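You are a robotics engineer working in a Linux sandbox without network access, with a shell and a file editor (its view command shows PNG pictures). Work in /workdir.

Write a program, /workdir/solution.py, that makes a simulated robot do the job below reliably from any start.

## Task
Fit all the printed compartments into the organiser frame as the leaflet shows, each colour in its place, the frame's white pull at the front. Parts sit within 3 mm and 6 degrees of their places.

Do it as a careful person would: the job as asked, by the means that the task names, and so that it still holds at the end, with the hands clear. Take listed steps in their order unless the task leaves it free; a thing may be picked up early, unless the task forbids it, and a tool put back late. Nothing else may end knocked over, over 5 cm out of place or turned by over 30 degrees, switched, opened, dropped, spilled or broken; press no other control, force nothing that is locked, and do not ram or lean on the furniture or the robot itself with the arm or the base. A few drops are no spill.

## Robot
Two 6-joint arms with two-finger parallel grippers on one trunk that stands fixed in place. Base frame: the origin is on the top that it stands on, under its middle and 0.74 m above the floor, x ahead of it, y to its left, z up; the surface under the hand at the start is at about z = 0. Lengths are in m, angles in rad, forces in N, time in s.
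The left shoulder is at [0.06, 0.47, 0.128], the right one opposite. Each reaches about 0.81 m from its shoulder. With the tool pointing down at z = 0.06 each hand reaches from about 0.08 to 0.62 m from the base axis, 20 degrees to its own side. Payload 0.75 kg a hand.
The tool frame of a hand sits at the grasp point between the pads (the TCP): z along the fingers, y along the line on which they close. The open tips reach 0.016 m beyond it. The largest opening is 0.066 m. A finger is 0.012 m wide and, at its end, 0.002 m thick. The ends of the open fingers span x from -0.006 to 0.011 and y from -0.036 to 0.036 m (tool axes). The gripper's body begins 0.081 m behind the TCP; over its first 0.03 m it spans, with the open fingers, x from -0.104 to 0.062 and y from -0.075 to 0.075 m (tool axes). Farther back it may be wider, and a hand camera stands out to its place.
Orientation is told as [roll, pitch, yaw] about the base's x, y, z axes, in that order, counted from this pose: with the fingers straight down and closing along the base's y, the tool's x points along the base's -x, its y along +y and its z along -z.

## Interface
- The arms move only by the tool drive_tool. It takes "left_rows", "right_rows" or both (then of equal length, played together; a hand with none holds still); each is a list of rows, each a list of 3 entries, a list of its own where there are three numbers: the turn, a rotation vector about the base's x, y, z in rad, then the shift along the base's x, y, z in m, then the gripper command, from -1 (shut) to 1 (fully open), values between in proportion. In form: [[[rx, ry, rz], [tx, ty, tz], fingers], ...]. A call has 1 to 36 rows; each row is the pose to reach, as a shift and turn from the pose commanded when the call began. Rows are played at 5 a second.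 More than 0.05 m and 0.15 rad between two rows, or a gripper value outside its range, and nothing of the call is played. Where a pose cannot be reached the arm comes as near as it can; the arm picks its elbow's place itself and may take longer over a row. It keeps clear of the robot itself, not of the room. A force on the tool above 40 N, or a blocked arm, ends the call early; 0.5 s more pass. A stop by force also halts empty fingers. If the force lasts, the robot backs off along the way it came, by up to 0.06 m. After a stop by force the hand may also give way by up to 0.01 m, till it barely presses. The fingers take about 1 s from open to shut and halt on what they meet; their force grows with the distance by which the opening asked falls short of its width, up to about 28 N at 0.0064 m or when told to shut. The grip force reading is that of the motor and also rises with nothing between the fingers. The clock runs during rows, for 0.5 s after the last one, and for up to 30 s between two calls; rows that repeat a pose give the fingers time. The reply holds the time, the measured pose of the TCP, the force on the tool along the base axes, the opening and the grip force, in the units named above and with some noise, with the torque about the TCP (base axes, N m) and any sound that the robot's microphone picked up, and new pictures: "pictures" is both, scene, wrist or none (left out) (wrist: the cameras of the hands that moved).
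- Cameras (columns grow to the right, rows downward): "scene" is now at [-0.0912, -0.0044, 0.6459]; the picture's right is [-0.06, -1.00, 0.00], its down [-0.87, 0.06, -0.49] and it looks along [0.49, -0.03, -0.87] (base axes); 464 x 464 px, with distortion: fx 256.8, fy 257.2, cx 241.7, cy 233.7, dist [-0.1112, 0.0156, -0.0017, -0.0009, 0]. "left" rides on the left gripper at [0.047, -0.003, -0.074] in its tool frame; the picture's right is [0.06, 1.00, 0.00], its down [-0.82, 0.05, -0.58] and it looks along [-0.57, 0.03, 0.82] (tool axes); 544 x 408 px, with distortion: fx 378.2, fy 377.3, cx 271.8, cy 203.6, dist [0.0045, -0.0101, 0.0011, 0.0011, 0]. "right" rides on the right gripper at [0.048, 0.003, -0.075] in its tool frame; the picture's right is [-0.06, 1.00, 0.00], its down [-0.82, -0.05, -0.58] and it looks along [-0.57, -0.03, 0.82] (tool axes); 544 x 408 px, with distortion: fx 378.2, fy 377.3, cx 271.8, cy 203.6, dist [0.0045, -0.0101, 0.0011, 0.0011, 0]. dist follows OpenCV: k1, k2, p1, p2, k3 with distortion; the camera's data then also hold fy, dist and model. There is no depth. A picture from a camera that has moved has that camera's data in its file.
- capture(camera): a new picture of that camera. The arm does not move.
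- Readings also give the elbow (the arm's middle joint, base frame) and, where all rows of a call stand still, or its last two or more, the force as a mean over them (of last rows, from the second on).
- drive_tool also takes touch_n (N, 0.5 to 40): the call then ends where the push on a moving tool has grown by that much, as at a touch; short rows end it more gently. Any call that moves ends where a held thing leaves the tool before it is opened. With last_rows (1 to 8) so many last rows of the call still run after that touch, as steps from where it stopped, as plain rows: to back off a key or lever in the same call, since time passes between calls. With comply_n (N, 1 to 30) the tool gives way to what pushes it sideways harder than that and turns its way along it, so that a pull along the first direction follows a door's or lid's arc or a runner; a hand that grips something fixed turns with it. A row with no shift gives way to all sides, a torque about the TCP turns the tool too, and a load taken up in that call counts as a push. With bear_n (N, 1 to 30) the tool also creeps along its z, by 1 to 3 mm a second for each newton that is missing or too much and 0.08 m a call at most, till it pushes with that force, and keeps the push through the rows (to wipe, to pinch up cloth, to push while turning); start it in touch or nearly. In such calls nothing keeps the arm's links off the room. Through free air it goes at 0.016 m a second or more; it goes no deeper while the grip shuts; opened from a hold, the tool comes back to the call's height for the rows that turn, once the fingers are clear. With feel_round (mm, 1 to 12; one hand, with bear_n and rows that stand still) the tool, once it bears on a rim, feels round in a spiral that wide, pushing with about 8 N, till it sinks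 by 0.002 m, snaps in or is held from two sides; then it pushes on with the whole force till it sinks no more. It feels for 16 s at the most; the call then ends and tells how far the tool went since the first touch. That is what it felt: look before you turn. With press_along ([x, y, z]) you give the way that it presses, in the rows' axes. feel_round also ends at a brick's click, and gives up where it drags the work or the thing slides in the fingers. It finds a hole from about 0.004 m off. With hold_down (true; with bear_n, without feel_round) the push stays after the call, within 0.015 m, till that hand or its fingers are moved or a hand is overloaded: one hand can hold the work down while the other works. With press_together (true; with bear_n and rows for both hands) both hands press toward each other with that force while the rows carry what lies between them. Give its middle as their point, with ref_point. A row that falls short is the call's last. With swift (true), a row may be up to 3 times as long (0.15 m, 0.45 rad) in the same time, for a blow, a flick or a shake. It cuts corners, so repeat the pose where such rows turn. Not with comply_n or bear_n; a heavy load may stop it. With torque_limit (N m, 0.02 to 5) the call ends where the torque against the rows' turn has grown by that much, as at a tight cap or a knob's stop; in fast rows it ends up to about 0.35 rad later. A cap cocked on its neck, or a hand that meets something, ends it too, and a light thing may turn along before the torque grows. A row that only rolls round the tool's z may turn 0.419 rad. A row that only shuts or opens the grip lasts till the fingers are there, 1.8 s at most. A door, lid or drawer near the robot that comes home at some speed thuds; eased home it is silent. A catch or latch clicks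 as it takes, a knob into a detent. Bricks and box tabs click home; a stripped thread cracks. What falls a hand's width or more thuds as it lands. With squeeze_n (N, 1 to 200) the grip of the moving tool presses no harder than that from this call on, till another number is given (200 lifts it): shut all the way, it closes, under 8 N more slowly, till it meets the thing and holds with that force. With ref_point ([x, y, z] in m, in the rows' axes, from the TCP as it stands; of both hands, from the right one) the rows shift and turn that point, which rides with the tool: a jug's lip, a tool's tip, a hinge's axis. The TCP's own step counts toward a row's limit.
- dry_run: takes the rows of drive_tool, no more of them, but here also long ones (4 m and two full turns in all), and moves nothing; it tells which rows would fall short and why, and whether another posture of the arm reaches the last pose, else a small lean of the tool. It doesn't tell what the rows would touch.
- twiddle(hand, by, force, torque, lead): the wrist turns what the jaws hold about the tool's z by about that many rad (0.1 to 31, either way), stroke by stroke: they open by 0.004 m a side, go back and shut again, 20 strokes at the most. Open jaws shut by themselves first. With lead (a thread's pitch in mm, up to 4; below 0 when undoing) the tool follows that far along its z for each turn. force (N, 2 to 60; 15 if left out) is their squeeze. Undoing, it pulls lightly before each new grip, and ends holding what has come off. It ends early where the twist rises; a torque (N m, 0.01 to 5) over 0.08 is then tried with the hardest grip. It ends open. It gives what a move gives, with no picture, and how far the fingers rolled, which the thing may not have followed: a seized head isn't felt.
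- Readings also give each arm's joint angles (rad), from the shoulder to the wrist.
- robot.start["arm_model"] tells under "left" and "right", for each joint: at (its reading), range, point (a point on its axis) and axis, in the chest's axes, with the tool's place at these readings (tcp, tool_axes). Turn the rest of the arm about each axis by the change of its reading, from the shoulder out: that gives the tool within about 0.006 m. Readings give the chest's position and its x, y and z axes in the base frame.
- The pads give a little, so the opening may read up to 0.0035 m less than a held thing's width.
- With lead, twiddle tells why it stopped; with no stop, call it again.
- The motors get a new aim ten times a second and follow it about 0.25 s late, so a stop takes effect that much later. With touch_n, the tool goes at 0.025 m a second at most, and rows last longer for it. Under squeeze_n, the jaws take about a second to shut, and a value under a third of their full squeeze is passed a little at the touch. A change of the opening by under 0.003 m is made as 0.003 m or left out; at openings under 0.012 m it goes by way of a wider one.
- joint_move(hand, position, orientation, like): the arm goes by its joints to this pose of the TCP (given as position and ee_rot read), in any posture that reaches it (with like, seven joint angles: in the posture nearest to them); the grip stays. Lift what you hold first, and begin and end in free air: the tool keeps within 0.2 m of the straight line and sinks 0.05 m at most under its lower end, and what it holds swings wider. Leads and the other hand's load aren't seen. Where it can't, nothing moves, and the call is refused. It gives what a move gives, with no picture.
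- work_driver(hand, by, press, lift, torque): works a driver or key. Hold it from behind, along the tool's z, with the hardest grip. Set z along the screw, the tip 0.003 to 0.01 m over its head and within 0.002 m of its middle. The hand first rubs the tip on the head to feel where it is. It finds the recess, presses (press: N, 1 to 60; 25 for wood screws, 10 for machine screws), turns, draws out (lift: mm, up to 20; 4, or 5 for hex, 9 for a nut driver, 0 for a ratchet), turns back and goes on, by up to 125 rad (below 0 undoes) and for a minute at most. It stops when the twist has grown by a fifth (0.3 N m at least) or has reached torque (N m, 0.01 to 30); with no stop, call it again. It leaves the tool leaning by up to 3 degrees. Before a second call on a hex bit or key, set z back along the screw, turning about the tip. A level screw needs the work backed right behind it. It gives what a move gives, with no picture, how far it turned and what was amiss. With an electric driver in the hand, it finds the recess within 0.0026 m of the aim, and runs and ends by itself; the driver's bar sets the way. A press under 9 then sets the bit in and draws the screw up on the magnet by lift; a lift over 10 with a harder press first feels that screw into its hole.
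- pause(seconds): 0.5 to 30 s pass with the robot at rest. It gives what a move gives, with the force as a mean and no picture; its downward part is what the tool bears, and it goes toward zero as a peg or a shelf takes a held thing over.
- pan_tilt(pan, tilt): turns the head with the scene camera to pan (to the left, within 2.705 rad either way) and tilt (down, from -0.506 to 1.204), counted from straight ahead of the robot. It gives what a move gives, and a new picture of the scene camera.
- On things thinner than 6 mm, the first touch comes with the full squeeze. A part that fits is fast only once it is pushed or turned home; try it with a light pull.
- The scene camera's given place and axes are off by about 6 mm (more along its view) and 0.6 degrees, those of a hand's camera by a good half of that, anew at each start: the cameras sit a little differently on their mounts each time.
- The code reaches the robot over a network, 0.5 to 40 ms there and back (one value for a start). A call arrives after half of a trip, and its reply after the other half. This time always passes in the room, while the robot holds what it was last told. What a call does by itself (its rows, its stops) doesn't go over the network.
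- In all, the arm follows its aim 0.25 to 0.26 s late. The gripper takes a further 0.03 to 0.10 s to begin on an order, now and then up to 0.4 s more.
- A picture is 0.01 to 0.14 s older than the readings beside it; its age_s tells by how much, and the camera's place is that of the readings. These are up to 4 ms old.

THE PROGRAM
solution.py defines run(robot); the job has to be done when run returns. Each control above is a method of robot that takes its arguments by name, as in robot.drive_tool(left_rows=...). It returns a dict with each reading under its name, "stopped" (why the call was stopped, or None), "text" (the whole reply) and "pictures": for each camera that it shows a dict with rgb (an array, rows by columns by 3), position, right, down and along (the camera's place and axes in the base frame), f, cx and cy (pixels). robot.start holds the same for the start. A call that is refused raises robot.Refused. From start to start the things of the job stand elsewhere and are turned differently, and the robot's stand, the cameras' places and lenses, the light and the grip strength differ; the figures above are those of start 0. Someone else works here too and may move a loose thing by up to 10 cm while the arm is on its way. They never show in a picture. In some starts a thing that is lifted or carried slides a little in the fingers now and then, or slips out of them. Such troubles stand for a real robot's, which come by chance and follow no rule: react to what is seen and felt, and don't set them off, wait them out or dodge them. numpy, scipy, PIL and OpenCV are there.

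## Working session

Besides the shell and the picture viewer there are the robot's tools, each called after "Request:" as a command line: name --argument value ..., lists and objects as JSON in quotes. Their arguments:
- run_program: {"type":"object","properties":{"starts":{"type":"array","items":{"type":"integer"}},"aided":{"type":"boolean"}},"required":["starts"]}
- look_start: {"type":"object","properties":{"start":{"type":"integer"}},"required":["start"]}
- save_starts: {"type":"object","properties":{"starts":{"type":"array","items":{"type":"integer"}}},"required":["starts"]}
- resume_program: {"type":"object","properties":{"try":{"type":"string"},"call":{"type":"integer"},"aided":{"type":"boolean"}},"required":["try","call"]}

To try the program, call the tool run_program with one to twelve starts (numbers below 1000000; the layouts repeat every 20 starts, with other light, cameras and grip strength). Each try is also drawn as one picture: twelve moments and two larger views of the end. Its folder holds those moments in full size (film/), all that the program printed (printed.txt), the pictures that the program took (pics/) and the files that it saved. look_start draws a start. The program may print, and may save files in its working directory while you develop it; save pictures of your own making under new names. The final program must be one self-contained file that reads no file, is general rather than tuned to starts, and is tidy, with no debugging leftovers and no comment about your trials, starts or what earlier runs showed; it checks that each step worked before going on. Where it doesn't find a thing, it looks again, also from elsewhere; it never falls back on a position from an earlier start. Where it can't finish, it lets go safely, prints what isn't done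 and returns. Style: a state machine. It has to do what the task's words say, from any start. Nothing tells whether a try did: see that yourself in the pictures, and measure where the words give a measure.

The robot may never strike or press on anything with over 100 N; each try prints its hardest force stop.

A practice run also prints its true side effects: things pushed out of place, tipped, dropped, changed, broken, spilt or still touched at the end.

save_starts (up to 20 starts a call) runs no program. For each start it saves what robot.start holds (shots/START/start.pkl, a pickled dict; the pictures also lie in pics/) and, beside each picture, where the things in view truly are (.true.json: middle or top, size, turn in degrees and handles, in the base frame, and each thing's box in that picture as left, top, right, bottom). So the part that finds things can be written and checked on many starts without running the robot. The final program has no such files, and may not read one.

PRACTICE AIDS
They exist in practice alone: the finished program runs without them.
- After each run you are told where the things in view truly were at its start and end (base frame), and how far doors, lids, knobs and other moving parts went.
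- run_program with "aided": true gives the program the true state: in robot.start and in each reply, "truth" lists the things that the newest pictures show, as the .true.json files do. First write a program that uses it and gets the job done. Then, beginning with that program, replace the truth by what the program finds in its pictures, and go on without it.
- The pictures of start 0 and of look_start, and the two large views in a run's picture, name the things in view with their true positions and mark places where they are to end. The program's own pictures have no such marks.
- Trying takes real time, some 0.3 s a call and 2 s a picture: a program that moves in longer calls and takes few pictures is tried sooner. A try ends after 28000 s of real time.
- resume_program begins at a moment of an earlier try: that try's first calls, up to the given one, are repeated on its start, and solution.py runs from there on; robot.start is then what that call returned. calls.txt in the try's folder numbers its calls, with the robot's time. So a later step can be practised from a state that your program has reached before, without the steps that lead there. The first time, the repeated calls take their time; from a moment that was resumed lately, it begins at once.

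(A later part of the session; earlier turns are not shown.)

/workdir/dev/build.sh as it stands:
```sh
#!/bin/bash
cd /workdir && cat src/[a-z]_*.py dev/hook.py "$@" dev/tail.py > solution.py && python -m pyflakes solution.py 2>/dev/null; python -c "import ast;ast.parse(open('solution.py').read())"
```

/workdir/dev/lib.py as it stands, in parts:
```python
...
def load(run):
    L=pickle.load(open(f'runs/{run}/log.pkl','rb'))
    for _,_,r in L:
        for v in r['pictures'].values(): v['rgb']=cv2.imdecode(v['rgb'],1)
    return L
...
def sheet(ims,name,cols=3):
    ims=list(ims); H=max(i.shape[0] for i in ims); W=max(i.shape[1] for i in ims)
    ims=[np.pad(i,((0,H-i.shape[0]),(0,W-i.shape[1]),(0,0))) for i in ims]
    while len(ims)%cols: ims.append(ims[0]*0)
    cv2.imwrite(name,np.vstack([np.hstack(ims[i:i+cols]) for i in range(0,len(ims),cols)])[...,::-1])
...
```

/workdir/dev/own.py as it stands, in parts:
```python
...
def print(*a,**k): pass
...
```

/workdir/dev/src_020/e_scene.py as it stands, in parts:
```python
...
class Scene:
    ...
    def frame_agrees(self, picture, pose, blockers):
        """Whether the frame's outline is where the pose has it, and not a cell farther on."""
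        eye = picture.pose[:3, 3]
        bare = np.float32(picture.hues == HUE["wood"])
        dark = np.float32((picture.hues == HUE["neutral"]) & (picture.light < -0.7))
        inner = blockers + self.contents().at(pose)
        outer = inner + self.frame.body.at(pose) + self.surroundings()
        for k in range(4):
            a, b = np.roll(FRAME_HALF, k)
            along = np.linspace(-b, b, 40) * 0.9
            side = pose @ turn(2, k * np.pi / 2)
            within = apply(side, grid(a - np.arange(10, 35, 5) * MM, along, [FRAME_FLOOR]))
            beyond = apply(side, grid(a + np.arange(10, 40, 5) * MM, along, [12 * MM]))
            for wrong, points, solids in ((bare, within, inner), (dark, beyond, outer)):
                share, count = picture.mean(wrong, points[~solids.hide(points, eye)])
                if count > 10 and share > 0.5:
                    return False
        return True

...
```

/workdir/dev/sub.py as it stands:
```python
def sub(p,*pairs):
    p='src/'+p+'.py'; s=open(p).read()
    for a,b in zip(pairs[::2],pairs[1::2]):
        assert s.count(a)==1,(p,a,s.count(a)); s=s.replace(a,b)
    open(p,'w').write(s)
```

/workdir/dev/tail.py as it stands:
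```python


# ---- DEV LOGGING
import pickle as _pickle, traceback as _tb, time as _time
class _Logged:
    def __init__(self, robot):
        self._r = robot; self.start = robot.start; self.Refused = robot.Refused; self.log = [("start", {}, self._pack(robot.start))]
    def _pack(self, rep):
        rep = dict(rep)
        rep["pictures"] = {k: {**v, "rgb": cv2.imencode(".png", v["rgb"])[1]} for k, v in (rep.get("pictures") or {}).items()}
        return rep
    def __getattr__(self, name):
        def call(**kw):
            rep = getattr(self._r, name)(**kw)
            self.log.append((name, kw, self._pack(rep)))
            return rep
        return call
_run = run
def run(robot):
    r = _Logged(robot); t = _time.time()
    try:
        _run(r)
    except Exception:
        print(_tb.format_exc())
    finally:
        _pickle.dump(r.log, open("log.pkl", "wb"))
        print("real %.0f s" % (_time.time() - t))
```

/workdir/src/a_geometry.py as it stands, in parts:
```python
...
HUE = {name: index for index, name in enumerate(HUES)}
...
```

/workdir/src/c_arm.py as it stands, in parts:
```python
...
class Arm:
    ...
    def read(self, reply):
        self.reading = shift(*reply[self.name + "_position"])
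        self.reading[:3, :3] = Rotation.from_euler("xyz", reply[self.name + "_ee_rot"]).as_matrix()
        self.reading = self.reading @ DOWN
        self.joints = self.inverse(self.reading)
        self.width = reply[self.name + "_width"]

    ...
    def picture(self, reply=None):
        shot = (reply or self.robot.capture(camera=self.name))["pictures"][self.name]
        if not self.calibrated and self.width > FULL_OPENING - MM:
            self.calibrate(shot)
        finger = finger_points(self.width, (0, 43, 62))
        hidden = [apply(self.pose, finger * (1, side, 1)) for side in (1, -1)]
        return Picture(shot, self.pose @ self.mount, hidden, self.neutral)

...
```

View /workdir/dev/a.png

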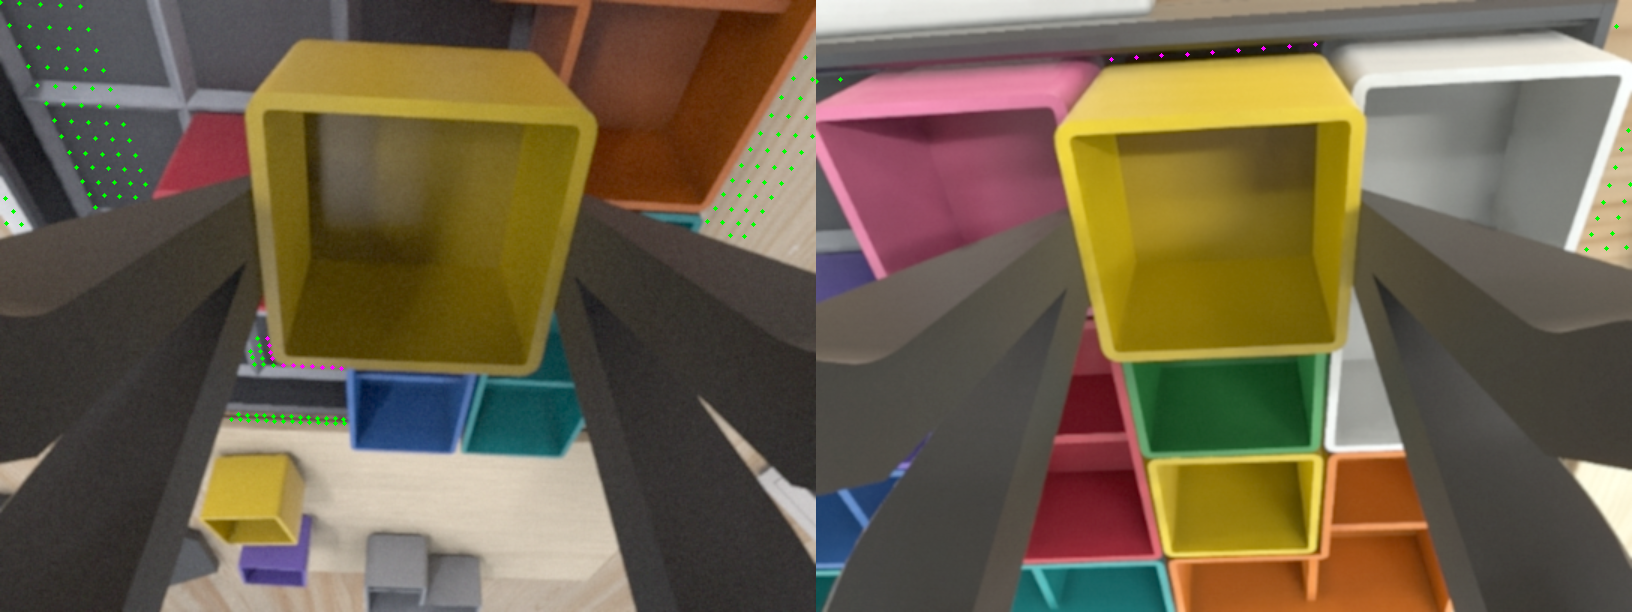

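```bash
cd /workdir && python - <<'EOF'
exec(open('dev/sub.py').read())
sub('e_scene','bare = np.float32(picture.hues == HUE["wood"])','bare = np.float32((picture.hues == HUE["wood"]) & (picture.light > -0.7))',
    'if count > 10 and share > 0.5:','if count > 15 and share > 0.5:')
EOF
grep -n "bare\b" src/e_scene.py; timeout 300 python dev/replay.py 021_start50 10 8,9 8 2>&1 | tail -5
```

```text
84:        bare = np.float32((picture.hues == HUE["wood"]) & (picture.light > -0.7))
94:            for wrong, points, solids in ((bare, within, inner), (dark, beyond, outer)):
   [9] fit sight_frame n2308 sup 0.43 cnt 118 [-1.2  2.1  1.2 -5.2  4.  -0.5] spread 0.40 0.90
slide_frame: @9 the frame is not where it was
[10] park r at [ 271. -461.  211.] err [-1.6 -0.3  0.1  0.8 -0.7 11.4] w24.5
end
[array([0., 0., 0., 0., 0., 0.]), array([ 0. ,  0. , -0. , -1.2, -0.5,  0. ])] [array([-25.2,   0.1], dtype=float32)]
```

View /workdir/dev/a.png

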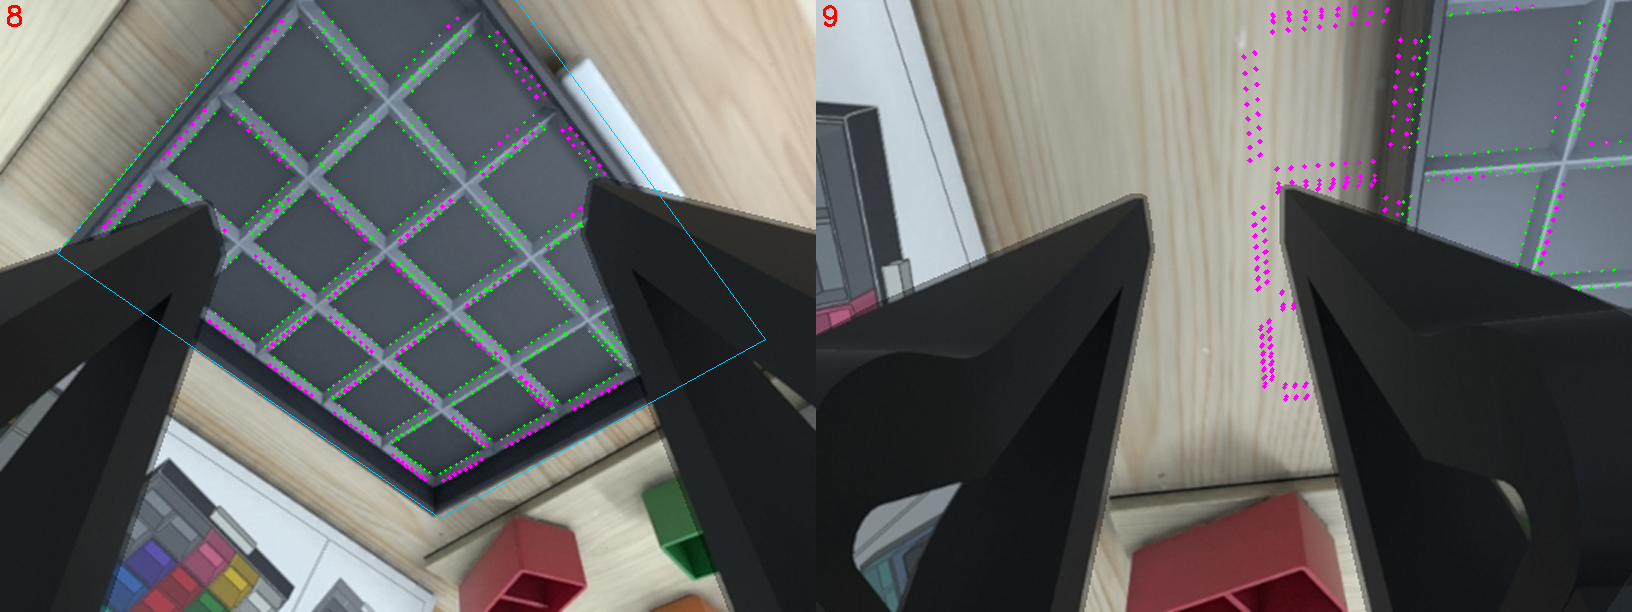

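```bash
cd /workdir && dev/build.sh
```

```text
(no output)
```

Request:
run_program --starts '[66,67,68,69,73,74,75,76,77,78,80,83]'

```text
start 66: the program ran to its end; ended at 381 s after 152 calls; force stops 0; side effects: none; picture: runs/022_start66/film.png
truly, at the start (base frame, m): organiser frame middle [0.398, 0.019, 0.014], turned -89.0 degrees; corner compartment middle [0.47, 0.382, 0.028], turned 0.0 degrees; long compartment middle [0.509, -0.289, 0.028], turned 27.0 degrees; square compartment middle [0.298, -0.169, 0.028], turned -92.0 degrees; double compartment middle [0.48, 0.24, 0.028], turned -90.0 degrees; double compartment middle [0.396, -0.217, 0.028], turned -10.0 degrees; double compartment middle [0.29, 0.26, 0.028], turned 0.0 degrees; square compartment middle [0.384, 0.257, 0.028], turned 162.0 degrees; square compartment middle [0.282, -0.258, 0.028], turned -105.0 degrees; corner compartment middle [0.352, -0.351, 0.028], turned 169.0 degrees; square compartment middle [0.29, 0.4, 0.028], turned -86.0 degrees; square compartment middle [0.367, 0.35, 0.028], turned -80.0 degrees; parts board middle [0.386, -0.272, 0.005], turned -100.0 degrees; parts board middle [0.395, 0.32, 0.005], turned -90.0 degrees; leaflet middle [0.675, 0.008, 0.133], turned -91.0 degrees
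truly, at the end (base frame, m): organiser frame middle [0.267, 0.018, 0.014], turned -87.0 degrees; corner compartment middle [0.314, 0.089, 0.027], turned -87.0 degrees; long compartment middle [0.344, -0.023, 0.027], turned 93.0 degrees; square compartment middle [0.203, 0.06, 0.027], turned -87.0 degrees; double compartment middle [0.273, 0.018, 0.027], turned -87.0 degrees; double compartment middle [0.3, -0.047, 0.027], turned 93.0 degrees; double compartment middle [0.223, 0.106, 0.027], turned 93.0 degrees; square compartment middle [0.249, 0.062, 0.027], turned 93.0 degrees; square compartment middle [0.254, -0.028, 0.027], turned -87.0 degrees; corner compartment middle [0.231, -0.051, 0.027], turned -87.0 degrees; square compartment middle [0.294, 0.064, 0.027], turned -177.0 degrees; square compartment middle [0.205, 0.014, 0.027], turned -88.0 degrees; parts board middle [0.395, 0.32, 0.005], turned -90.0 degrees; parts board middle [0.386, -0.271, 0.005], turned -100.0 degrees
ins 4 2 3 3 3 3 2 2 5 3 4
All compartments are fitted.
real 702 s

start 67: the program ran to its end; ended at 363 s after 147 calls; force stops 0; side effects: none; picture: runs/022_start67/film.png
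truly, at the start (base frame, m): organiser frame middle [0.387, -0.065, 0.014], turned -96.0 degrees; corner compartment middle [0.472, 0.279, 0.028], turned -2.0 degrees; long compartment middle [0.477, -0.386, 0.028], turned -101.0 degrees; square compartment middle [0.287, -0.262, 0.028], turned -93.0 degrees; double compartment middle [0.474, 0.147, 0.028], turned -173.0 degrees; double compartment middle [0.384, -0.312, 0.028], turned -11.0 degrees; double compartment middle [0.288, 0.163, 0.028], turned -2.0 degrees; square compartment middle [0.37, 0.14, 0.028], turned -98.0 degrees; square compartment middle [0.27, -0.35, 0.028], turned -106.0 degrees; corner compartment middle [0.362, -0.426, 0.028], turned -101.0 degrees; square compartment middle [0.293, 0.303, 0.028], turned -88.0 degrees; square compartment middle [0.382, 0.234, 0.028], turned -110.0 degrees; parts board middle [0.374, -0.365, 0.005], turned -101.0 degrees; parts board middle [0.395, 0.219, 0.005], turned -92.0 degrees; leaflet middle [0.668, -0.082, 0.133], turned -89.0 degrees
truly, at the end (base frame, m): organiser frame middle [0.288, -0.044, 0.014], turned -92.0 degrees; corner compartment middle [0.342, 0.023, 0.027], turned -92.0 degrees; long compartment middle [0.361, -0.092, 0.027], turned -92.0 degrees; square compartment middle [0.228, 0.004, 0.027], turned -92.0 degrees; double compartment middle [0.295, -0.044, 0.027], turned 88.0 degrees; double compartment middle [0.315, -0.112, 0.027], turned 88.0 degrees; double compartment middle [0.253, 0.048, 0.027], turned 88.0 degrees; square compartment middle [0.274, 0.002, 0.027], turned -91.0 degrees; square compartment middle [0.27, -0.087, 0.027], turned -92.0 degrees; corner compartment middle [0.247, -0.109, 0.027], turned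 -92.0 degrees; square compartment middle [0.319, 0.0, 0.027], turned -92.0 degrees; square compartment middle [0.227, -0.041, 0.027], turned -92.0 degrees; parts board middle [0.374, -0.365, 0.005], turned -101.0 degrees; parts board middle [0.395, 0.219, 0.005], turned -92.0 degrees
ins 3 3 3 3 2 2 2 2 2 4 3
All compartments are fitted.
real 634 s

start 68: the program ran to its end; ended at 406 s after 159 calls; force stops 0; side effects: none; picture: runs/022_start68/film.png
truly, at the start (base frame, m): organiser frame middle [0.383, 0.032, 0.014], turned -93.0 degrees; corner compartment middle [0.463, 0.376, 0.028], turned 3.0 degrees; long compartment middle [0.462, -0.272, 0.028], turned -98.0 degrees; square compartment middle [0.265, -0.159, 0.028], turned -90.0 degrees; double compartment middle [0.48, 0.235, 0.028], turned -87.0 degrees; double compartment middle [0.365, -0.203, 0.028], turned -8.0 degrees; double compartment middle [0.289, 0.245, 0.028], turned 3.0 degrees; square compartment middle [0.373, 0.23, 0.028], turned -93.0 degrees; square compartment middle [0.268, -0.266, 0.028], turned -156.0 degrees; corner compartment middle [0.349, -0.319, 0.028], turned -98.0 degrees; square compartment middle [0.282, 0.385, 0.028], turned -83.0 degrees; square compartment middle [0.362, 0.339, 0.028], turned -77.0 degrees; parts board middle [0.358, -0.257, 0.005], turned -98.0 degrees; parts board middle [0.391, 0.311, 0.005], turned -87.0 degrees; leaflet middle [0.679, 0.05, 0.133], turned -90.0 degrees
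truly, at the end (base frame, m): organiser frame middle [0.278, 0.017, 0.014], turned -84.0 degrees; corner compartment middle [0.322, 0.09, 0.027], turned -84.0 degrees; long compartment middle [0.356, -0.02, 0.027], turned -84.0 degrees; square compartment middle [0.213, 0.055, 0.027], turned -83.0 degrees; double compartment middle [0.284, 0.018, 0.027], turned -84.0 degrees; double compartment middle [0.314, -0.047, 0.027], turned 96.0 degrees; double compartment middle [0.23, 0.103, 0.027], turned 96.0 degrees; square compartment middle [0.258, 0.06, 0.027], turned -85.0 degrees; square compartment middle [0.267, -0.029, 0.027], turned -84.0 degrees; corner compartment middle [0.247, -0.055, 0.027], turned -84.0 degrees; square compartment middle [0.303, 0.064, 0.027], turned -174.0 degrees; square compartment middle [0.218, 0.011, 0.027], turned -84.0 degrees; parts board middle [0.391, 0.311, 0.005], turned -87.0 degrees; parts board middle [0.358, -0.258, 0.005], turned -98.0 degrees
slide_frame: @14 the left arm stopped: out of reach
grip: @32 the orange part is not where it was
unseated blue 60
appr 62 blue seated tilt 1
ins 2 3 3 2 2 3 2 3 3 5 3
All compartments are fitted.
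real 697 s

start 69: the program ran to its end; ended at 461 s after 176 calls; force stops 0; side effects: none; picture: runs/022_start69/film.png
truly, at the start (base frame, m): organiser frame middle [0.36, -0.008, 0.014], turned -98.0 degrees; corner compartment middle [0.47, 0.332, 0.028], turned 0.0 degrees; long compartment middle [0.476, -0.298, 0.028], turned -90.0 degrees; square compartment middle [0.265, -0.214, 0.028], turned -82.0 degrees; double compartment middle [0.474, 0.208, 0.028], turned -59.0 degrees; double compartment middle [0.37, -0.243, 0.028], turned 0.0 degrees; double compartment middle [0.29, 0.21, 0.028], turned 0.0 degrees; square compartment middle [0.373, 0.19, 0.028], turned -96.0 degrees; square compartment middle [0.266, -0.304, 0.028], turned -95.0 degrees; corner compartment middle [0.371, -0.36, 0.028], turned -90.0 degrees; square compartment middle [0.275, 0.356, 0.028], turned 70.0 degrees; square compartment middle [0.381, 0.318, 0.028], turned 176.0 degrees; parts board middle [0.395, 0.27, 0.005], turned -90.0 degrees; parts board middle [0.371, -0.298, 0.005], turned -90.0 degrees; leaflet middle [0.67, 0.007, 0.133], turned -90.0 degrees
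truly, at the end (base frame, m): organiser frame middle [0.283, -0.01, 0.014], turned -95.0 degrees; corner compartment middle [0.34, 0.053, 0.027], turned -95.0 degrees; long compartment middle [0.352, -0.062, 0.027], turned -95.0 degrees; square compartment middle [0.226, 0.04, 0.027], turned -95.0 degrees; double compartment middle [0.289, -0.011, 0.027], turned -95.0 degrees; double compartment middle [0.306, -0.08, 0.027], turned 85.0 degrees; double compartment middle [0.251, 0.083, 0.027], turned 85.0 degrees; square compartment middle [0.27, 0.036, 0.027], turned -95.0 degrees; square compartment middle [0.262, -0.053, 0.027], turned -94.0 degrees; corner compartment middle [0.239, -0.074, 0.027], turned -95.0 degrees; square compartment middle [0.316, 0.032, 0.027], turned -5.0 degrees; square compartment middle [0.222, -0.005, 0.027], turned 176.0 degrees; parts board middle [0.371, -0.298, 0.005], turned -90.0 degrees; parts board middle [0.395, 0.27, 0.005], turned -90.0 degrees
grip: @37 the teal part is not where it was
ins 4 4 2 3 4 4 3 2 2 3 4
All compartments are fitted.
real 758 s

start 73: the program ran to its end; ended at 395 s after 157 calls; force stops 0; side effects: none; picture: runs/022_start73/film.png
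truly, at the start (base frame, m): organiser frame middle [0.347, 0.035, 0.014], turned -100.0 degrees; corner compartment middle [0.43, 0.385, 0.028], turned 2.0 degrees; long compartment middle [0.429, -0.305, 0.028], turned -102.0 degrees; square compartment middle [0.242, -0.165, 0.028], turned 2.0 degrees; double compartment middle [0.444, 0.243, 0.028], turned -88.0 degrees; double compartment middle [0.317, -0.229, 0.028], turned 173.0 degrees; double compartment middle [0.254, 0.257, 0.028], turned 2.0 degrees; square compartment middle [0.354, 0.222, 0.028], turned 11.0 degrees; square compartment middle [0.222, -0.265, 0.028], turned -107.0 degrees; corner compartment middle [0.313, -0.343, 0.028], turned -102.0 degrees; square compartment middle [0.249, 0.397, 0.028], turned -84.0 degrees; square compartment middle [0.337, 0.363, 0.028], turned 170.0 degrees; parts board middle [0.326, -0.283, 0.005], turned -102.0 degrees; parts board middle [0.357, 0.321, 0.005], turned -88.0 degrees; leaflet middle [0.625, 0.035, 0.133], turned -90.0 degrees
truly, at the end (base frame, m): organiser frame middle [0.288, 0.013, 0.014], turned -86.0 degrees; corner compartment middle [0.335, 0.085, 0.027], turned -86.0 degrees; long compartment middle [0.365, -0.027, 0.027], turned -86.0 degrees; square compartment middle [0.224, 0.054, 0.027], turned 4.0 degrees; double compartment middle [0.295, 0.013, 0.027], turned -86.0 degrees; double compartment middle [0.322, -0.053, 0.027], turned -86.0 degrees; double compartment middle [0.243, 0.101, 0.027], turned 94.0 degrees; square compartment middle [0.269, 0.057, 0.027], turned 4.0 degrees; square compartment middle [0.275, -0.032, 0.027], turned -86.0 degrees; corner compartment middle [0.253, -0.056, 0.027], turned -86.0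 degrees; square compartment middle [0.313, 0.059, 0.027], turned -176.0 degrees; square compartment middle [0.227, 0.009, 0.027], turned -176.0 degrees; parts board middle [0.357, 0.321, 0.005], turned -88.0 degrees; parts board middle [0.326, -0.283, 0.005], turned -102.0 degrees
grip: @47 the blue part is not where it was
ins 5 3 5 3 2 3 3 2 2 2 2
All compartments are fitted.
real 679 s

start 74: the program ran to its end; ended at 388 s after 162 calls; force stops 0; side effects: none; picture: runs/022_start74/film.png
truly, at the start (base frame, m): organiser frame middle [0.366, 0.031, 0.014], turned -94.0 degrees; corner compartment middle [0.407, 0.388, 0.028], turned 5.0 degrees; long compartment middle [0.451, -0.261, 0.028], turned -93.0 degrees; square compartment middle [0.246, -0.165, 0.028], turned -85.0 degrees; double compartment middle [0.429, 0.247, 0.028], turned -85.0 degrees; double compartment middle [0.349, -0.201, 0.028], turned -3.0 degrees; double compartment middle [0.238, 0.251, 0.028], turned 5.0 degrees; square compartment middle [0.303, 0.237, 0.028], turned -149.0 degrees; square compartment middle [0.241, -0.255, 0.028], turned -98.0 degrees; corner compartment middle [0.343, -0.317, 0.028], turned -93.0 degrees; square compartment middle [0.224, 0.379, 0.028], turned 62.0 degrees; square compartment middle [0.307, 0.348, 0.028], turned -75.0 degrees; parts board middle [0.346, -0.256, 0.005], turned -93.0 degrees; parts board middle [0.337, 0.32, 0.005], turned -85.0 degrees; leaflet middle [0.626, -0.005, 0.133], turned -91.0 degrees
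truly, at the end (base frame, m): organiser frame middle [0.302, 0.016, 0.014], turned -83.0 degrees; corner compartment middle [0.344, 0.09, 0.027], turned -83.0 degrees; long compartment middle [0.381, -0.018, 0.027], turned -83.0 degrees; square compartment middle [0.235, 0.054, 0.027], turned -83.0 degrees; double compartment middle [0.309, 0.017, 0.027], turned -83.0 degrees; double compartment middle [0.339, -0.046, 0.027], turned 97.0 degrees; double compartment middle [0.252, 0.101, 0.027], turned 97.0 degrees; square compartment middle [0.28, 0.059, 0.027], turned 98.0 degrees; square compartment middle [0.292, -0.03, 0.027], turned -83.0 degrees; corner compartment middle [0.271, -0.056, 0.027], turned -83.0 degrees; square compartment middle [0.325, 0.065, 0.027], turned 7.0 degrees; square compartment middle [0.24, 0.009, 0.027], turned -83.0 degrees; parts board middle [0.337, 0.32, 0.005], turned -85.0 degrees; parts board middle [0.346, -0.256, 0.005], turned -93.0 degrees
ins 3 5 3 3 5 3 2 3 5 3 5
All compartments are fitted.
real 677 s

start 75: the program ran to its end; ended at 410 s after 159 calls; force stops 0; side effects: none; picture: runs/022_start75/film.png
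truly, at the start (base frame, m): organiser frame middle [0.381, 0.071, 0.014], turned -85.0 degrees; corner compartment middle [0.436, 0.42, 0.028], turned 130.0 degrees; long compartment middle [0.428, -0.211, 0.028], turned -92.0 degrees; square compartment middle [0.22, -0.12, 0.028], turned -84.0 degrees; double compartment middle [0.429, 0.287, 0.028], turned -95.0 degrees; double compartment middle [0.325, -0.153, 0.028], turned -2.0 degrees; double compartment middle [0.223, 0.335, 0.028], turned -164.0 degrees; square compartment middle [0.323, 0.296, 0.028], turned -101.0 degrees; square compartment middle [0.218, -0.21, 0.028], turned -97.0 degrees; corner compartment middle [0.321, -0.27, 0.028], turned -92.0 degrees; square compartment middle [0.245, 0.445, 0.028], turned -3.0 degrees; square compartment middle [0.325, 0.406, 0.028], turned -85.0 degrees; parts board middle [0.323, -0.208, 0.005], turned -92.0 degrees; parts board middle [0.351, 0.374, 0.005], turned -95.0 degrees; leaflet middle [0.625, 0.085, 0.133], turned -90.0 degrees
truly, at the end (base frame, m): organiser frame middle [0.277, 0.067, 0.014], turned -90.0 degrees; corner compartment middle [0.329, 0.135, 0.027], turned -91.0 degrees; long compartment middle [0.35, 0.021, 0.027], turned -90.0 degrees; square compartment middle [0.215, 0.112, 0.027], turned -90.0 degrees; double compartment middle [0.283, 0.067, 0.027], turned -90.0 degrees; double compartment middle [0.306, -0.001, 0.027], turned 90.0 degrees; double compartment middle [0.238, 0.158, 0.027], turned -90.0 degrees; square compartment middle [0.261, 0.113, 0.027], turned 179.0 degrees; square compartment middle [0.26, 0.022, 0.027], turned -91.0 degrees; corner compartment middle [0.237, 0.0, 0.027], turned -90.0 degrees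; square compartment middle [0.306, 0.112, 0.027], turned -91.0 degrees; square compartment middle [0.216, 0.068, 0.027], turned -90.0 degrees; parts board middle [0.351, 0.374, 0.005], turned -95.0 degrees; parts board middle [0.323, -0.208, 0.005], turned -92.0 degrees
slide_frame: @10 the frame is not where it was
approach: @84 the right arm stopped: stopped in row 10 (right hand): the a
ins 3 3 2 4 2 2 2 3 3 3 3
All compartments are fitted.
real 726 s

start 76: the program ran to its end; ended at 382 s after 154 calls; force stops 0; side effects: none; picture: runs/022_start76/film.png
truly, at the start (base frame, m): organiser frame middle [0.411, -0.02, 0.014], turned -100.0 degrees; corner compartment middle [0.456, 0.369, 0.028], turned 100.0 degrees; long compartment middle [0.487, -0.31, 0.028], turned -81.0 degrees; square compartment middle [0.288, -0.267, 0.028], turned 82.0 degrees; double compartment middle [0.49, 0.204, 0.028], turned -85.0 degrees; double compartment middle [0.375, -0.273, 0.028], turned 9.0 degrees; double compartment middle [0.299, 0.206, 0.028], turned 5.0 degrees; square compartment middle [0.366, 0.201, 0.028], turned -115.0 degrees; square compartment middle [0.281, -0.349, 0.028], turned -86.0 degrees; corner compartment middle [0.393, -0.414, 0.028], turned -169.0 degrees; square compartment middle [0.285, 0.346, 0.028], turned -81.0 degrees; square compartment middle [0.367, 0.303, 0.028], turned -75.0 degrees; parts board middle [0.397, 0.276, 0.005], turned -85.0 degrees; parts board middle [0.384, -0.327, 0.005], turned -81.0 degrees; leaflet middle [0.675, -0.015, 0.133], turned -90.0 degrees
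truly, at the end (base frame, m): organiser frame middle [0.277, -0.018, 0.014], turned -94.0 degrees; corner compartment middle [0.333, 0.046, 0.027], turned -94.0 degrees; long compartment middle [0.347, -0.068, 0.027], turned -93.0 degrees; square compartment middle [0.218, 0.03, 0.027], turned 86.0 degrees; double compartment middle [0.283, -0.019, 0.027], turned -93.0 degrees; double compartment middle [0.301, -0.087, 0.027], turned 86.0 degrees; double compartment middle [0.243, 0.074, 0.027], turned 87.0 degrees; square compartment middle [0.263, 0.028, 0.027], turned 178.0 degrees; square compartment middle [0.258, -0.062, 0.027], turned -3.0 degrees; corner compartment middle [0.233, -0.083, 0.027], turned -94.0 degrees; square compartment middle [0.308, 0.026, 0.027], turned -94.0 degrees; square compartment middle [0.216, -0.015, 0.027], turned -94.0 degrees; parts board middle [0.384, -0.327, 0.005], turned -81.0 degrees; parts board middle [0.398, 0.276, 0.005], turned -85.0 degrees
ins 3 4 3 3 3 4 3 2 3 3 3
All compartments are fitted.
real 647 s

start 77: the program ran to its end; ended at 390 s after 153 calls; force stops 0; side effects: none; picture: runs/022_start77/film.png
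truly, at the start (base frame, m): organiser frame middle [0.315, 0.076, 0.014], turned -92.0 degrees; corner compartment middle [0.413, 0.414, 0.028], turned -3.0 degrees; long compartment middle [0.442, -0.228, 0.028], turned -95.0 degrees; square compartment middle [0.24, -0.124, 0.028], turned -87.0 degrees; double compartment middle [0.415, 0.272, 0.028], turned -93.0 degrees; double compartment middle [0.327, -0.163, 0.028], turned -24.0 degrees; double compartment middle [0.227, 0.302, 0.028], turned -3.0 degrees; square compartment middle [0.318, 0.288, 0.028], turned -45.0 degrees; square compartment middle [0.232, -0.214, 0.028], turned -100.0 degrees; corner compartment middle [0.331, -0.28, 0.028], turned -95.0 degrees; square compartment middle [0.234, 0.442, 0.028], turned -89.0 degrees; square compartment middle [0.308, 0.388, 0.028], turned -83.0 degrees; parts board middle [0.337, -0.218, 0.005], turned -95.0 degrees; parts board middle [0.335, 0.356, 0.005], turned -93.0 degrees; leaflet middle [0.625, 0.085, 0.133], turned -90.0 degrees
truly, at the end (base frame, m): organiser frame middle [0.272, 0.054, 0.014], turned -91.0 degrees; corner compartment middle [0.324, 0.121, 0.027], turned -90.0 degrees; long compartment middle [0.346, 0.009, 0.027], turned -91.0 degrees; square compartment middle [0.212, 0.099, 0.027], turned -91.0 degrees; double compartment middle [0.279, 0.054, 0.027], turned -91.0 degrees; double compartment middle [0.3, -0.014, 0.027], turned 90.0 degrees; double compartment middle [0.234, 0.144, 0.027], turned 89.0 degrees; square compartment middle [0.257, 0.099, 0.027], turned -90.0 degrees; square compartment middle [0.256, 0.009, 0.027], turned -90.0 degrees; corner compartment middle [0.232, -0.014, 0.027], turned -91.0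 degrees; square compartment middle [0.302, 0.099, 0.027], turned 179.0 degrees; square compartment middle [0.211, 0.055, 0.027], turned -91.0 degrees; parts board middle [0.335, 0.356, 0.005], turned -93.0 degrees; parts board middle [0.337, -0.218, 0.005], turned -95.0 degrees
grip: @57 the red part is not where it was
ins 3 3 3 2 2 3 2 2 3 3 4
All compartments are fitted.
real 675 s

start 78: the program ran to its end; ended at 449 s after 169 calls; force stops 0; side effects: none; picture: runs/022_start78/film.png
truly, at the start (base frame, m): organiser frame middle [0.371, 0.0, 0.014], turned 180.0 degrees; corner compartment middle [0.42, 0.332, 0.028], turned 0.0 degrees; long compartment middle [0.441, -0.319, 0.028], turned -95.0 degrees; square compartment middle [0.238, -0.218, 0.028], turned -87.0 degrees; double compartment middle [0.43, 0.19, 0.028], turned -90.0 degrees; double compartment middle [0.341, -0.256, 0.028], turned -5.0 degrees; double compartment middle [0.24, 0.21, 0.028], turned 0.0 degrees; square compartment middle [0.323, 0.19, 0.028], turned -96.0 degrees; square compartment middle [0.231, -0.307, 0.028], turned -100.0 degrees; corner compartment middle [0.335, -0.392, 0.028], turned -131.0 degrees; square compartment middle [0.245, 0.338, 0.028], turned -1.0 degrees; square compartment middle [0.317, 0.3, 0.028], turned -80.0 degrees; parts board middle [0.345, 0.27, 0.005], turned -90.0 degrees; leaflet middle [0.623, 0.008, 0.133], turned -87.0 degrees; parts board middle [0.336, -0.311, 0.005], turned -95.0 degrees
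truly, at the end (base frame, m): organiser frame middle [0.29, -0.032, 0.014], turned -94.0 degrees; corner compartment middle [0.346, 0.031, 0.027], turned -94.0 degrees; long compartment middle [0.361, -0.082, 0.027], turned -94.0 degrees; square compartment middle [0.232, 0.017, 0.027], turned -94.0 degrees; double compartment middle [0.297, -0.032, 0.027], turned -94.0 degrees; double compartment middle [0.315, -0.102, 0.027], turned 86.0 degrees; double compartment middle [0.257, 0.061, 0.027], turned 86.0 degrees; square compartment middle [0.277, 0.014, 0.027], turned -93.0 degrees; square compartment middle [0.271, -0.076, 0.027], turned -94.0 degrees; corner compartment middle [0.246, -0.096, 0.027], turned -94.0 degrees; square compartment middle [0.322, 0.011, 0.027], turned -4.0 degrees; square compartment middle [0.229, -0.027, 0.027], turned -94.0 degrees; parts board middle [0.336, -0.311, 0.005], turned -95.0 degrees; parts board middle [0.345, 0.27, 0.005], turned -90.0 degrees
slide_frame: @10 the frame is not where it was
ins 3 2 2 4 5 2 3 2 2 3 3
All compartments are fitted.
real 784 s

start 80: the program ran to its end; ended at 374 s after 153 calls; force stops 0; side effects: none; picture: runs/022_start80/film.png
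truly, at the start (base frame, m): organiser frame middle [0.376, -0.045, 0.014], turned -90.0 degrees; corner compartment middle [0.412, 0.293, 0.028], turned 2.0 degrees; long compartment middle [0.438, -0.354, 0.028], turned -91.0 degrees; square compartment middle [0.229, -0.265, 0.028], turned -83.0 degrees; double compartment middle [0.447, 0.174, 0.028], turned 142.0 degrees; double compartment middle [0.338, -0.284, 0.028], turned -28.0 degrees; double compartment middle [0.237, 0.164, 0.028], turned 2.0 degrees; square compartment middle [0.321, 0.147, 0.028], turned -94.0 degrees; square compartment middle [0.228, -0.355, 0.028], turned -96.0 degrees; corner compartment middle [0.331, -0.414, 0.028], turned -91.0 degrees; square compartment middle [0.232, 0.32, 0.028], turned 28.0 degrees; square compartment middle [0.31, 0.257, 0.028], turned -78.0 degrees; parts board middle [0.333, -0.352, 0.005], turned -91.0 degrees; parts board middle [0.34, 0.228, 0.005], turned -88.0 degrees; leaflet middle [0.625, -0.065, 0.133], turned -90.0 degrees
truly, at the end (base frame, m): organiser frame middle [0.28, -0.04, 0.014], turned -93.0 degrees; corner compartment middle [0.335, 0.025, 0.027], turned -93.0 degrees; long compartment middle [0.352, -0.089, 0.027], turned -93.0 degrees; square compartment middle [0.222, 0.009, 0.027], turned -93.0 degrees; double compartment middle [0.287, -0.04, 0.027], turned 87.0 degrees; double compartment middle [0.305, -0.109, 0.027], turned 87.0 degrees; double compartment middle [0.246, 0.053, 0.027], turned 87.0 degrees; square compartment middle [0.266, 0.006, 0.027], turned -93.0 degrees; square compartment middle [0.262, -0.083, 0.027], turned -93.0 degrees; corner compartment middle [0.238, -0.104, 0.027], turned -93.0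 degrees; square compartment middle [0.312, 0.004, 0.027], turned -3.0 degrees; square compartment middle [0.219, -0.036, 0.027], turned -94.0 degrees; parts board middle [0.333, -0.352, 0.005], turned -91.0 degrees; parts board middle [0.34, 0.228, 0.005], turned -88.0 degrees
ins 3 4 2 3 3 4 3 2 4 4 2
All compartments are fitted.
real 663 s

start 83: the program ran to its end; ended at 395 s after 156 calls; force stops 0; side effects: none; picture: runs/022_start83/film.png
truly, at the start (base frame, m): organiser frame middle [0.372, -0.054, 0.014], turned -99.0 degrees; corner compartment middle [0.477, 0.265, 0.028], turned 14.0 degrees; long compartment middle [0.494, -0.344, 0.028], turned -87.0 degrees; square compartment middle [0.292, -0.291, 0.028], turned 63.0 degrees; double compartment middle [0.496, 0.134, 0.028], turned -77.0 degrees; double compartment middle [0.388, -0.277, 0.028], turned 176.0 degrees; double compartment middle [0.296, 0.176, 0.028], turned -1.0 degrees; square compartment middle [0.378, 0.155, 0.028], turned -97.0 degrees; square compartment middle [0.284, -0.362, 0.028], turned -92.0 degrees; corner compartment middle [0.393, -0.412, 0.028], turned -87.0 degrees; square compartment middle [0.287, 0.284, 0.028], turned 132.0 degrees; square compartment middle [0.374, 0.265, 0.028], turned -81.0 degrees; parts board middle [0.389, -0.35, 0.005], turned -87.0 degrees; parts board middle [0.402, 0.234, 0.005], turned -91.0 degrees
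truly, at the end (base frame, m): organiser frame middle [0.27, -0.025, 0.014], turned -92.0 degrees; corner compartment middle [0.323, 0.041, 0.027], turned -92.0 degrees; long compartment middle [0.342, -0.073, 0.027], turned -92.0 degrees; square compartment middle [0.21, 0.022, 0.027], turned 87.0 degrees; double compartment middle [0.277, -0.025, 0.027], turned -92.0 degrees; double compartment middle [0.296, -0.094, 0.027], turned -91.0 degrees; double compartment middle [0.234, 0.067, 0.027], turned 88.0 degrees; square compartment middle [0.255, 0.02, 0.027], turned -91.0 degrees; square compartment middle [0.252, -0.069, 0.027], turned -92.0 degrees; corner compartment middle [0.229, -0.092, 0.027], turned -91.0 degrees; square compartment middle [0.3, 0.019, 0.027], turned 88.0 degrees; square compartment middle [0.209, -0.023, 0.027], turned -92.0 degrees; parts board middle [0.389, -0.35, 0.005], turned -87.0 degrees; parts board middle [0.402, 0.234, 0.005], turned -91.0 degrees
slide_frame: @12 the fingers missed the frame's wall
ins 2 3 3 4 2 3 3 2 2 3 3
All compartments are fitted.
real 679 s
```

```bash
cd /workdir && ls runs/022_start75 runs/022_start75/film | head -40; python - <<'EOF'
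exec(open('dev/lib.py').read())
for r,ks in (('022_start75',(83,84,85)),('022_start68',(13,14,15))):
    L=load(r)
    for k in ks:
        n,kw,rep=L[k]
        print(r,k,n,{a:(len(b) if 'rows' in a else b) for a,b in kw.items()})
        print(rep['text'][:1100] if k==ks[1] else [rep[x] for x in ('left_position','right_position','left_joint angles','right_joint angles')])
EOF
```

```text
runs/022_start75:
calls.txt
film
film.png
log.pkl
pics
printed.txt
solution.py

runs/022_start75/film:
00_0s.png
01_32s.png
02_48s.png
03_71s.png
04_95s.png
05_121s.png
06_154s.png
07_183s.png
08_230s.png
09_292s.png
10_343s.png
11_410s.png
022_start75 83 drive_tool {'left_rows': 16, 'pictures': 'none'}
[[0.2681, 0.4657, 0.2067], [0.2699, -0.4617, 0.2165], [0.068, -0.506, 0.0, 2.121, -0.049, 1.52, 0.028], [0.089, -0.504, 0.0, 2.086, -0.052, 1.546, 0.096]]
022_start75 84 drive_tool {'right_rows': 14, 'pictures': 'wrist'}
time: 226.3
left_position: [0.2681, 0.466, 0.2074]
left_ee_rot: [0.051, -0.012, -0.04]
left_contact_force: [-1.1, -0.3, -0.6]
left_wrist_torque: [-0.06, -0.2, 0.02]
left_width: 0.0538
left_grasp_force: 0.0
left_joint angles: [0.068, -0.508, 0.0, 2.119, -0.051, 1.52, 0.028]
left_elbow: [-0.034, 0.4761, 0.4188]
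right_position: [0.236, -0.3522, 0.1668]
right_ee_rot: [-0.023, 0.001, 0.789]
right_contact_force: [0.5, 1.0, -3.6]
right_wrist_torque: [0.16, -0.27, 0.0]
right_width: 0.0658
right_grasp_force: 0.0
right_joint angles: [0.613, -0.471, 0.0, 2.229, -0.024, 1.382, -0.173]
right_elbow: [-0.0081, -0.5179, 0.4224]
right joints allow a turn about the tool's z of: [3.142, -2.793]
the right upper arm leant on something, up to 33 N
chest position: [0.0001, 0.0, 0.1279]
chest axes: [[1.0, 0.0001, 0.0], [-0.0001, 1.0, 0.0], [0.0, 0.0, 1.0]]
head pan, tilt: [0.0, 1.002]
stops so far: 1
stopped in row 10 (right hand): the arm was blocked (upper arm on something outside); the commanded pose is now the measured one
022_start75 85 drive_tool {'right_rows': 9, 'pictures': 'none'}
[[0.268, 0.466, 0.2074], [0.2691, -0.4665, 0.2006], [0.068, -0.508, 0.0, 2.119, -0.051, 1.52, 0.028], [0.054, -0.483, 0.0, 2.126, -0.038, 1.52, 0.068]]
022_start68 13 drive_tool {'left_rows': 26, 'pictures': 'none'}
[[0.2746, 0.1334, 0.0308], [0.2664, -0.4605, 0.1999], [1.0, 0.318, 0.0, 1.831, 0.009, 1.007, 1.077], [0.037, -0.503, 0.0, 2.14, 0.01, 1.506, 0.035]]
022_start68 14 drive_tool {'left_rows': 2, 'pictures': 'none'}
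time: 38.1
left_position: [0.2767, 0.1344, 0.0307]
left_ee_rot: [0.007, 0.012, 0.107]
left_contact_force: [-0.7, 0.7, 1.0]
left_mean force: [0.44, -0.14, 0.97]
left_wrist_torque: [0.2, 0.03, -0.05]
left_width: 0.0239
left_grasp_force: 0.0
left_joint angles: [0.993, 0.318, 0.0, 1.831, 0.01, 1.005, 1.093]
left_elbow: [0.1421, 0.3442, 0.3941]
left hand out of reach, approached as far as the arm can: row 1 (row 1: the arm can't take that pose from this posture; short by 0.0 m and 0.052 rad)
right_position: [0.2663, -0.4605, 0.2]
right_ee_rot: [0.011, 0.002, 0.0]
right_contact_force: [2.3, 0.4, 0.7]
right_mean force: [1.89, 0.47, 0.42]
right_wrist_torque: [-0.01, -0.06, -0.03]
right_width: 0.066
right_grasp_force: 0.1
right_joint angles: [0.037, -0.503, 0.0, 2.14, 0.01, 1.506, 0.035]
right_elbow: [-0.0319, -0.4729, 0.42]
left joints allow a turn about the tool's z of: [4.014, -1.92]
chest position: [0.0, 0.0, 0.1281]
chest axes: [[1.0, 0.0, 0.0], [0.0, 1.0, 0.0], [0.0, 0.0, 1.0]]
head pan, tilt: [-0.002, 0.998]
022_start68 15 drive_tool {'left_rows': 17, 'pictures': 'none'}
[[0.2627, 0.447, 0.2055], [0.2663, -0.4605, 0.2], [0.082, -0.508, 0.0, 2.126, 0.031, 1.534, 0.094], [0.037, -0.503, 0.0, 2.14, 0.01, 1.508, 0.035]]
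```

```bash
cd /workdir && python - <<'EOF'
exec(open('dev/lib.py').read())
L=load('022_start75')
ims=[]
for k,(n,kw,rep) in enumerate(L):
    if 'scene' in rep['pictures'] and (k<8 or 84<k<90):
        im=cv2.resize(rep['pictures']['scene']['rgb'],None,fx=1.6,fy=1.6); cv2.putText(im,str(k),(5,25),0,.9,(255,0,0),2); ims.append(im)
im=cv2.imread('runs/022_start75/film/08_230s.png')[...,::-1]; print(im.shape)
ims=[ims[0],ims[-1],cv2.resize(im,(742,742*im.shape[0]//im.shape[1])),cv2.resize(L[84][2]['pictures']['right']['rgb'],(742,556))]
ims=[np.pad(i,((0,742-i.shape[0]),(0,0),(0,0))) for i in ims]
sheet(ims,'dev/a.png',2)
EOF
grep -l "leant" runs/*/calls.txt | head; head -5 runs/022_start75/calls.txt | cut -c1-200
```

```text
(400, 640, 3)
1 2.9 s drive_tool
2 6.0 s drive_tool
3 6.9 s drive_tool
4 6.9 s capture
5 8.6 s drive_tool
```

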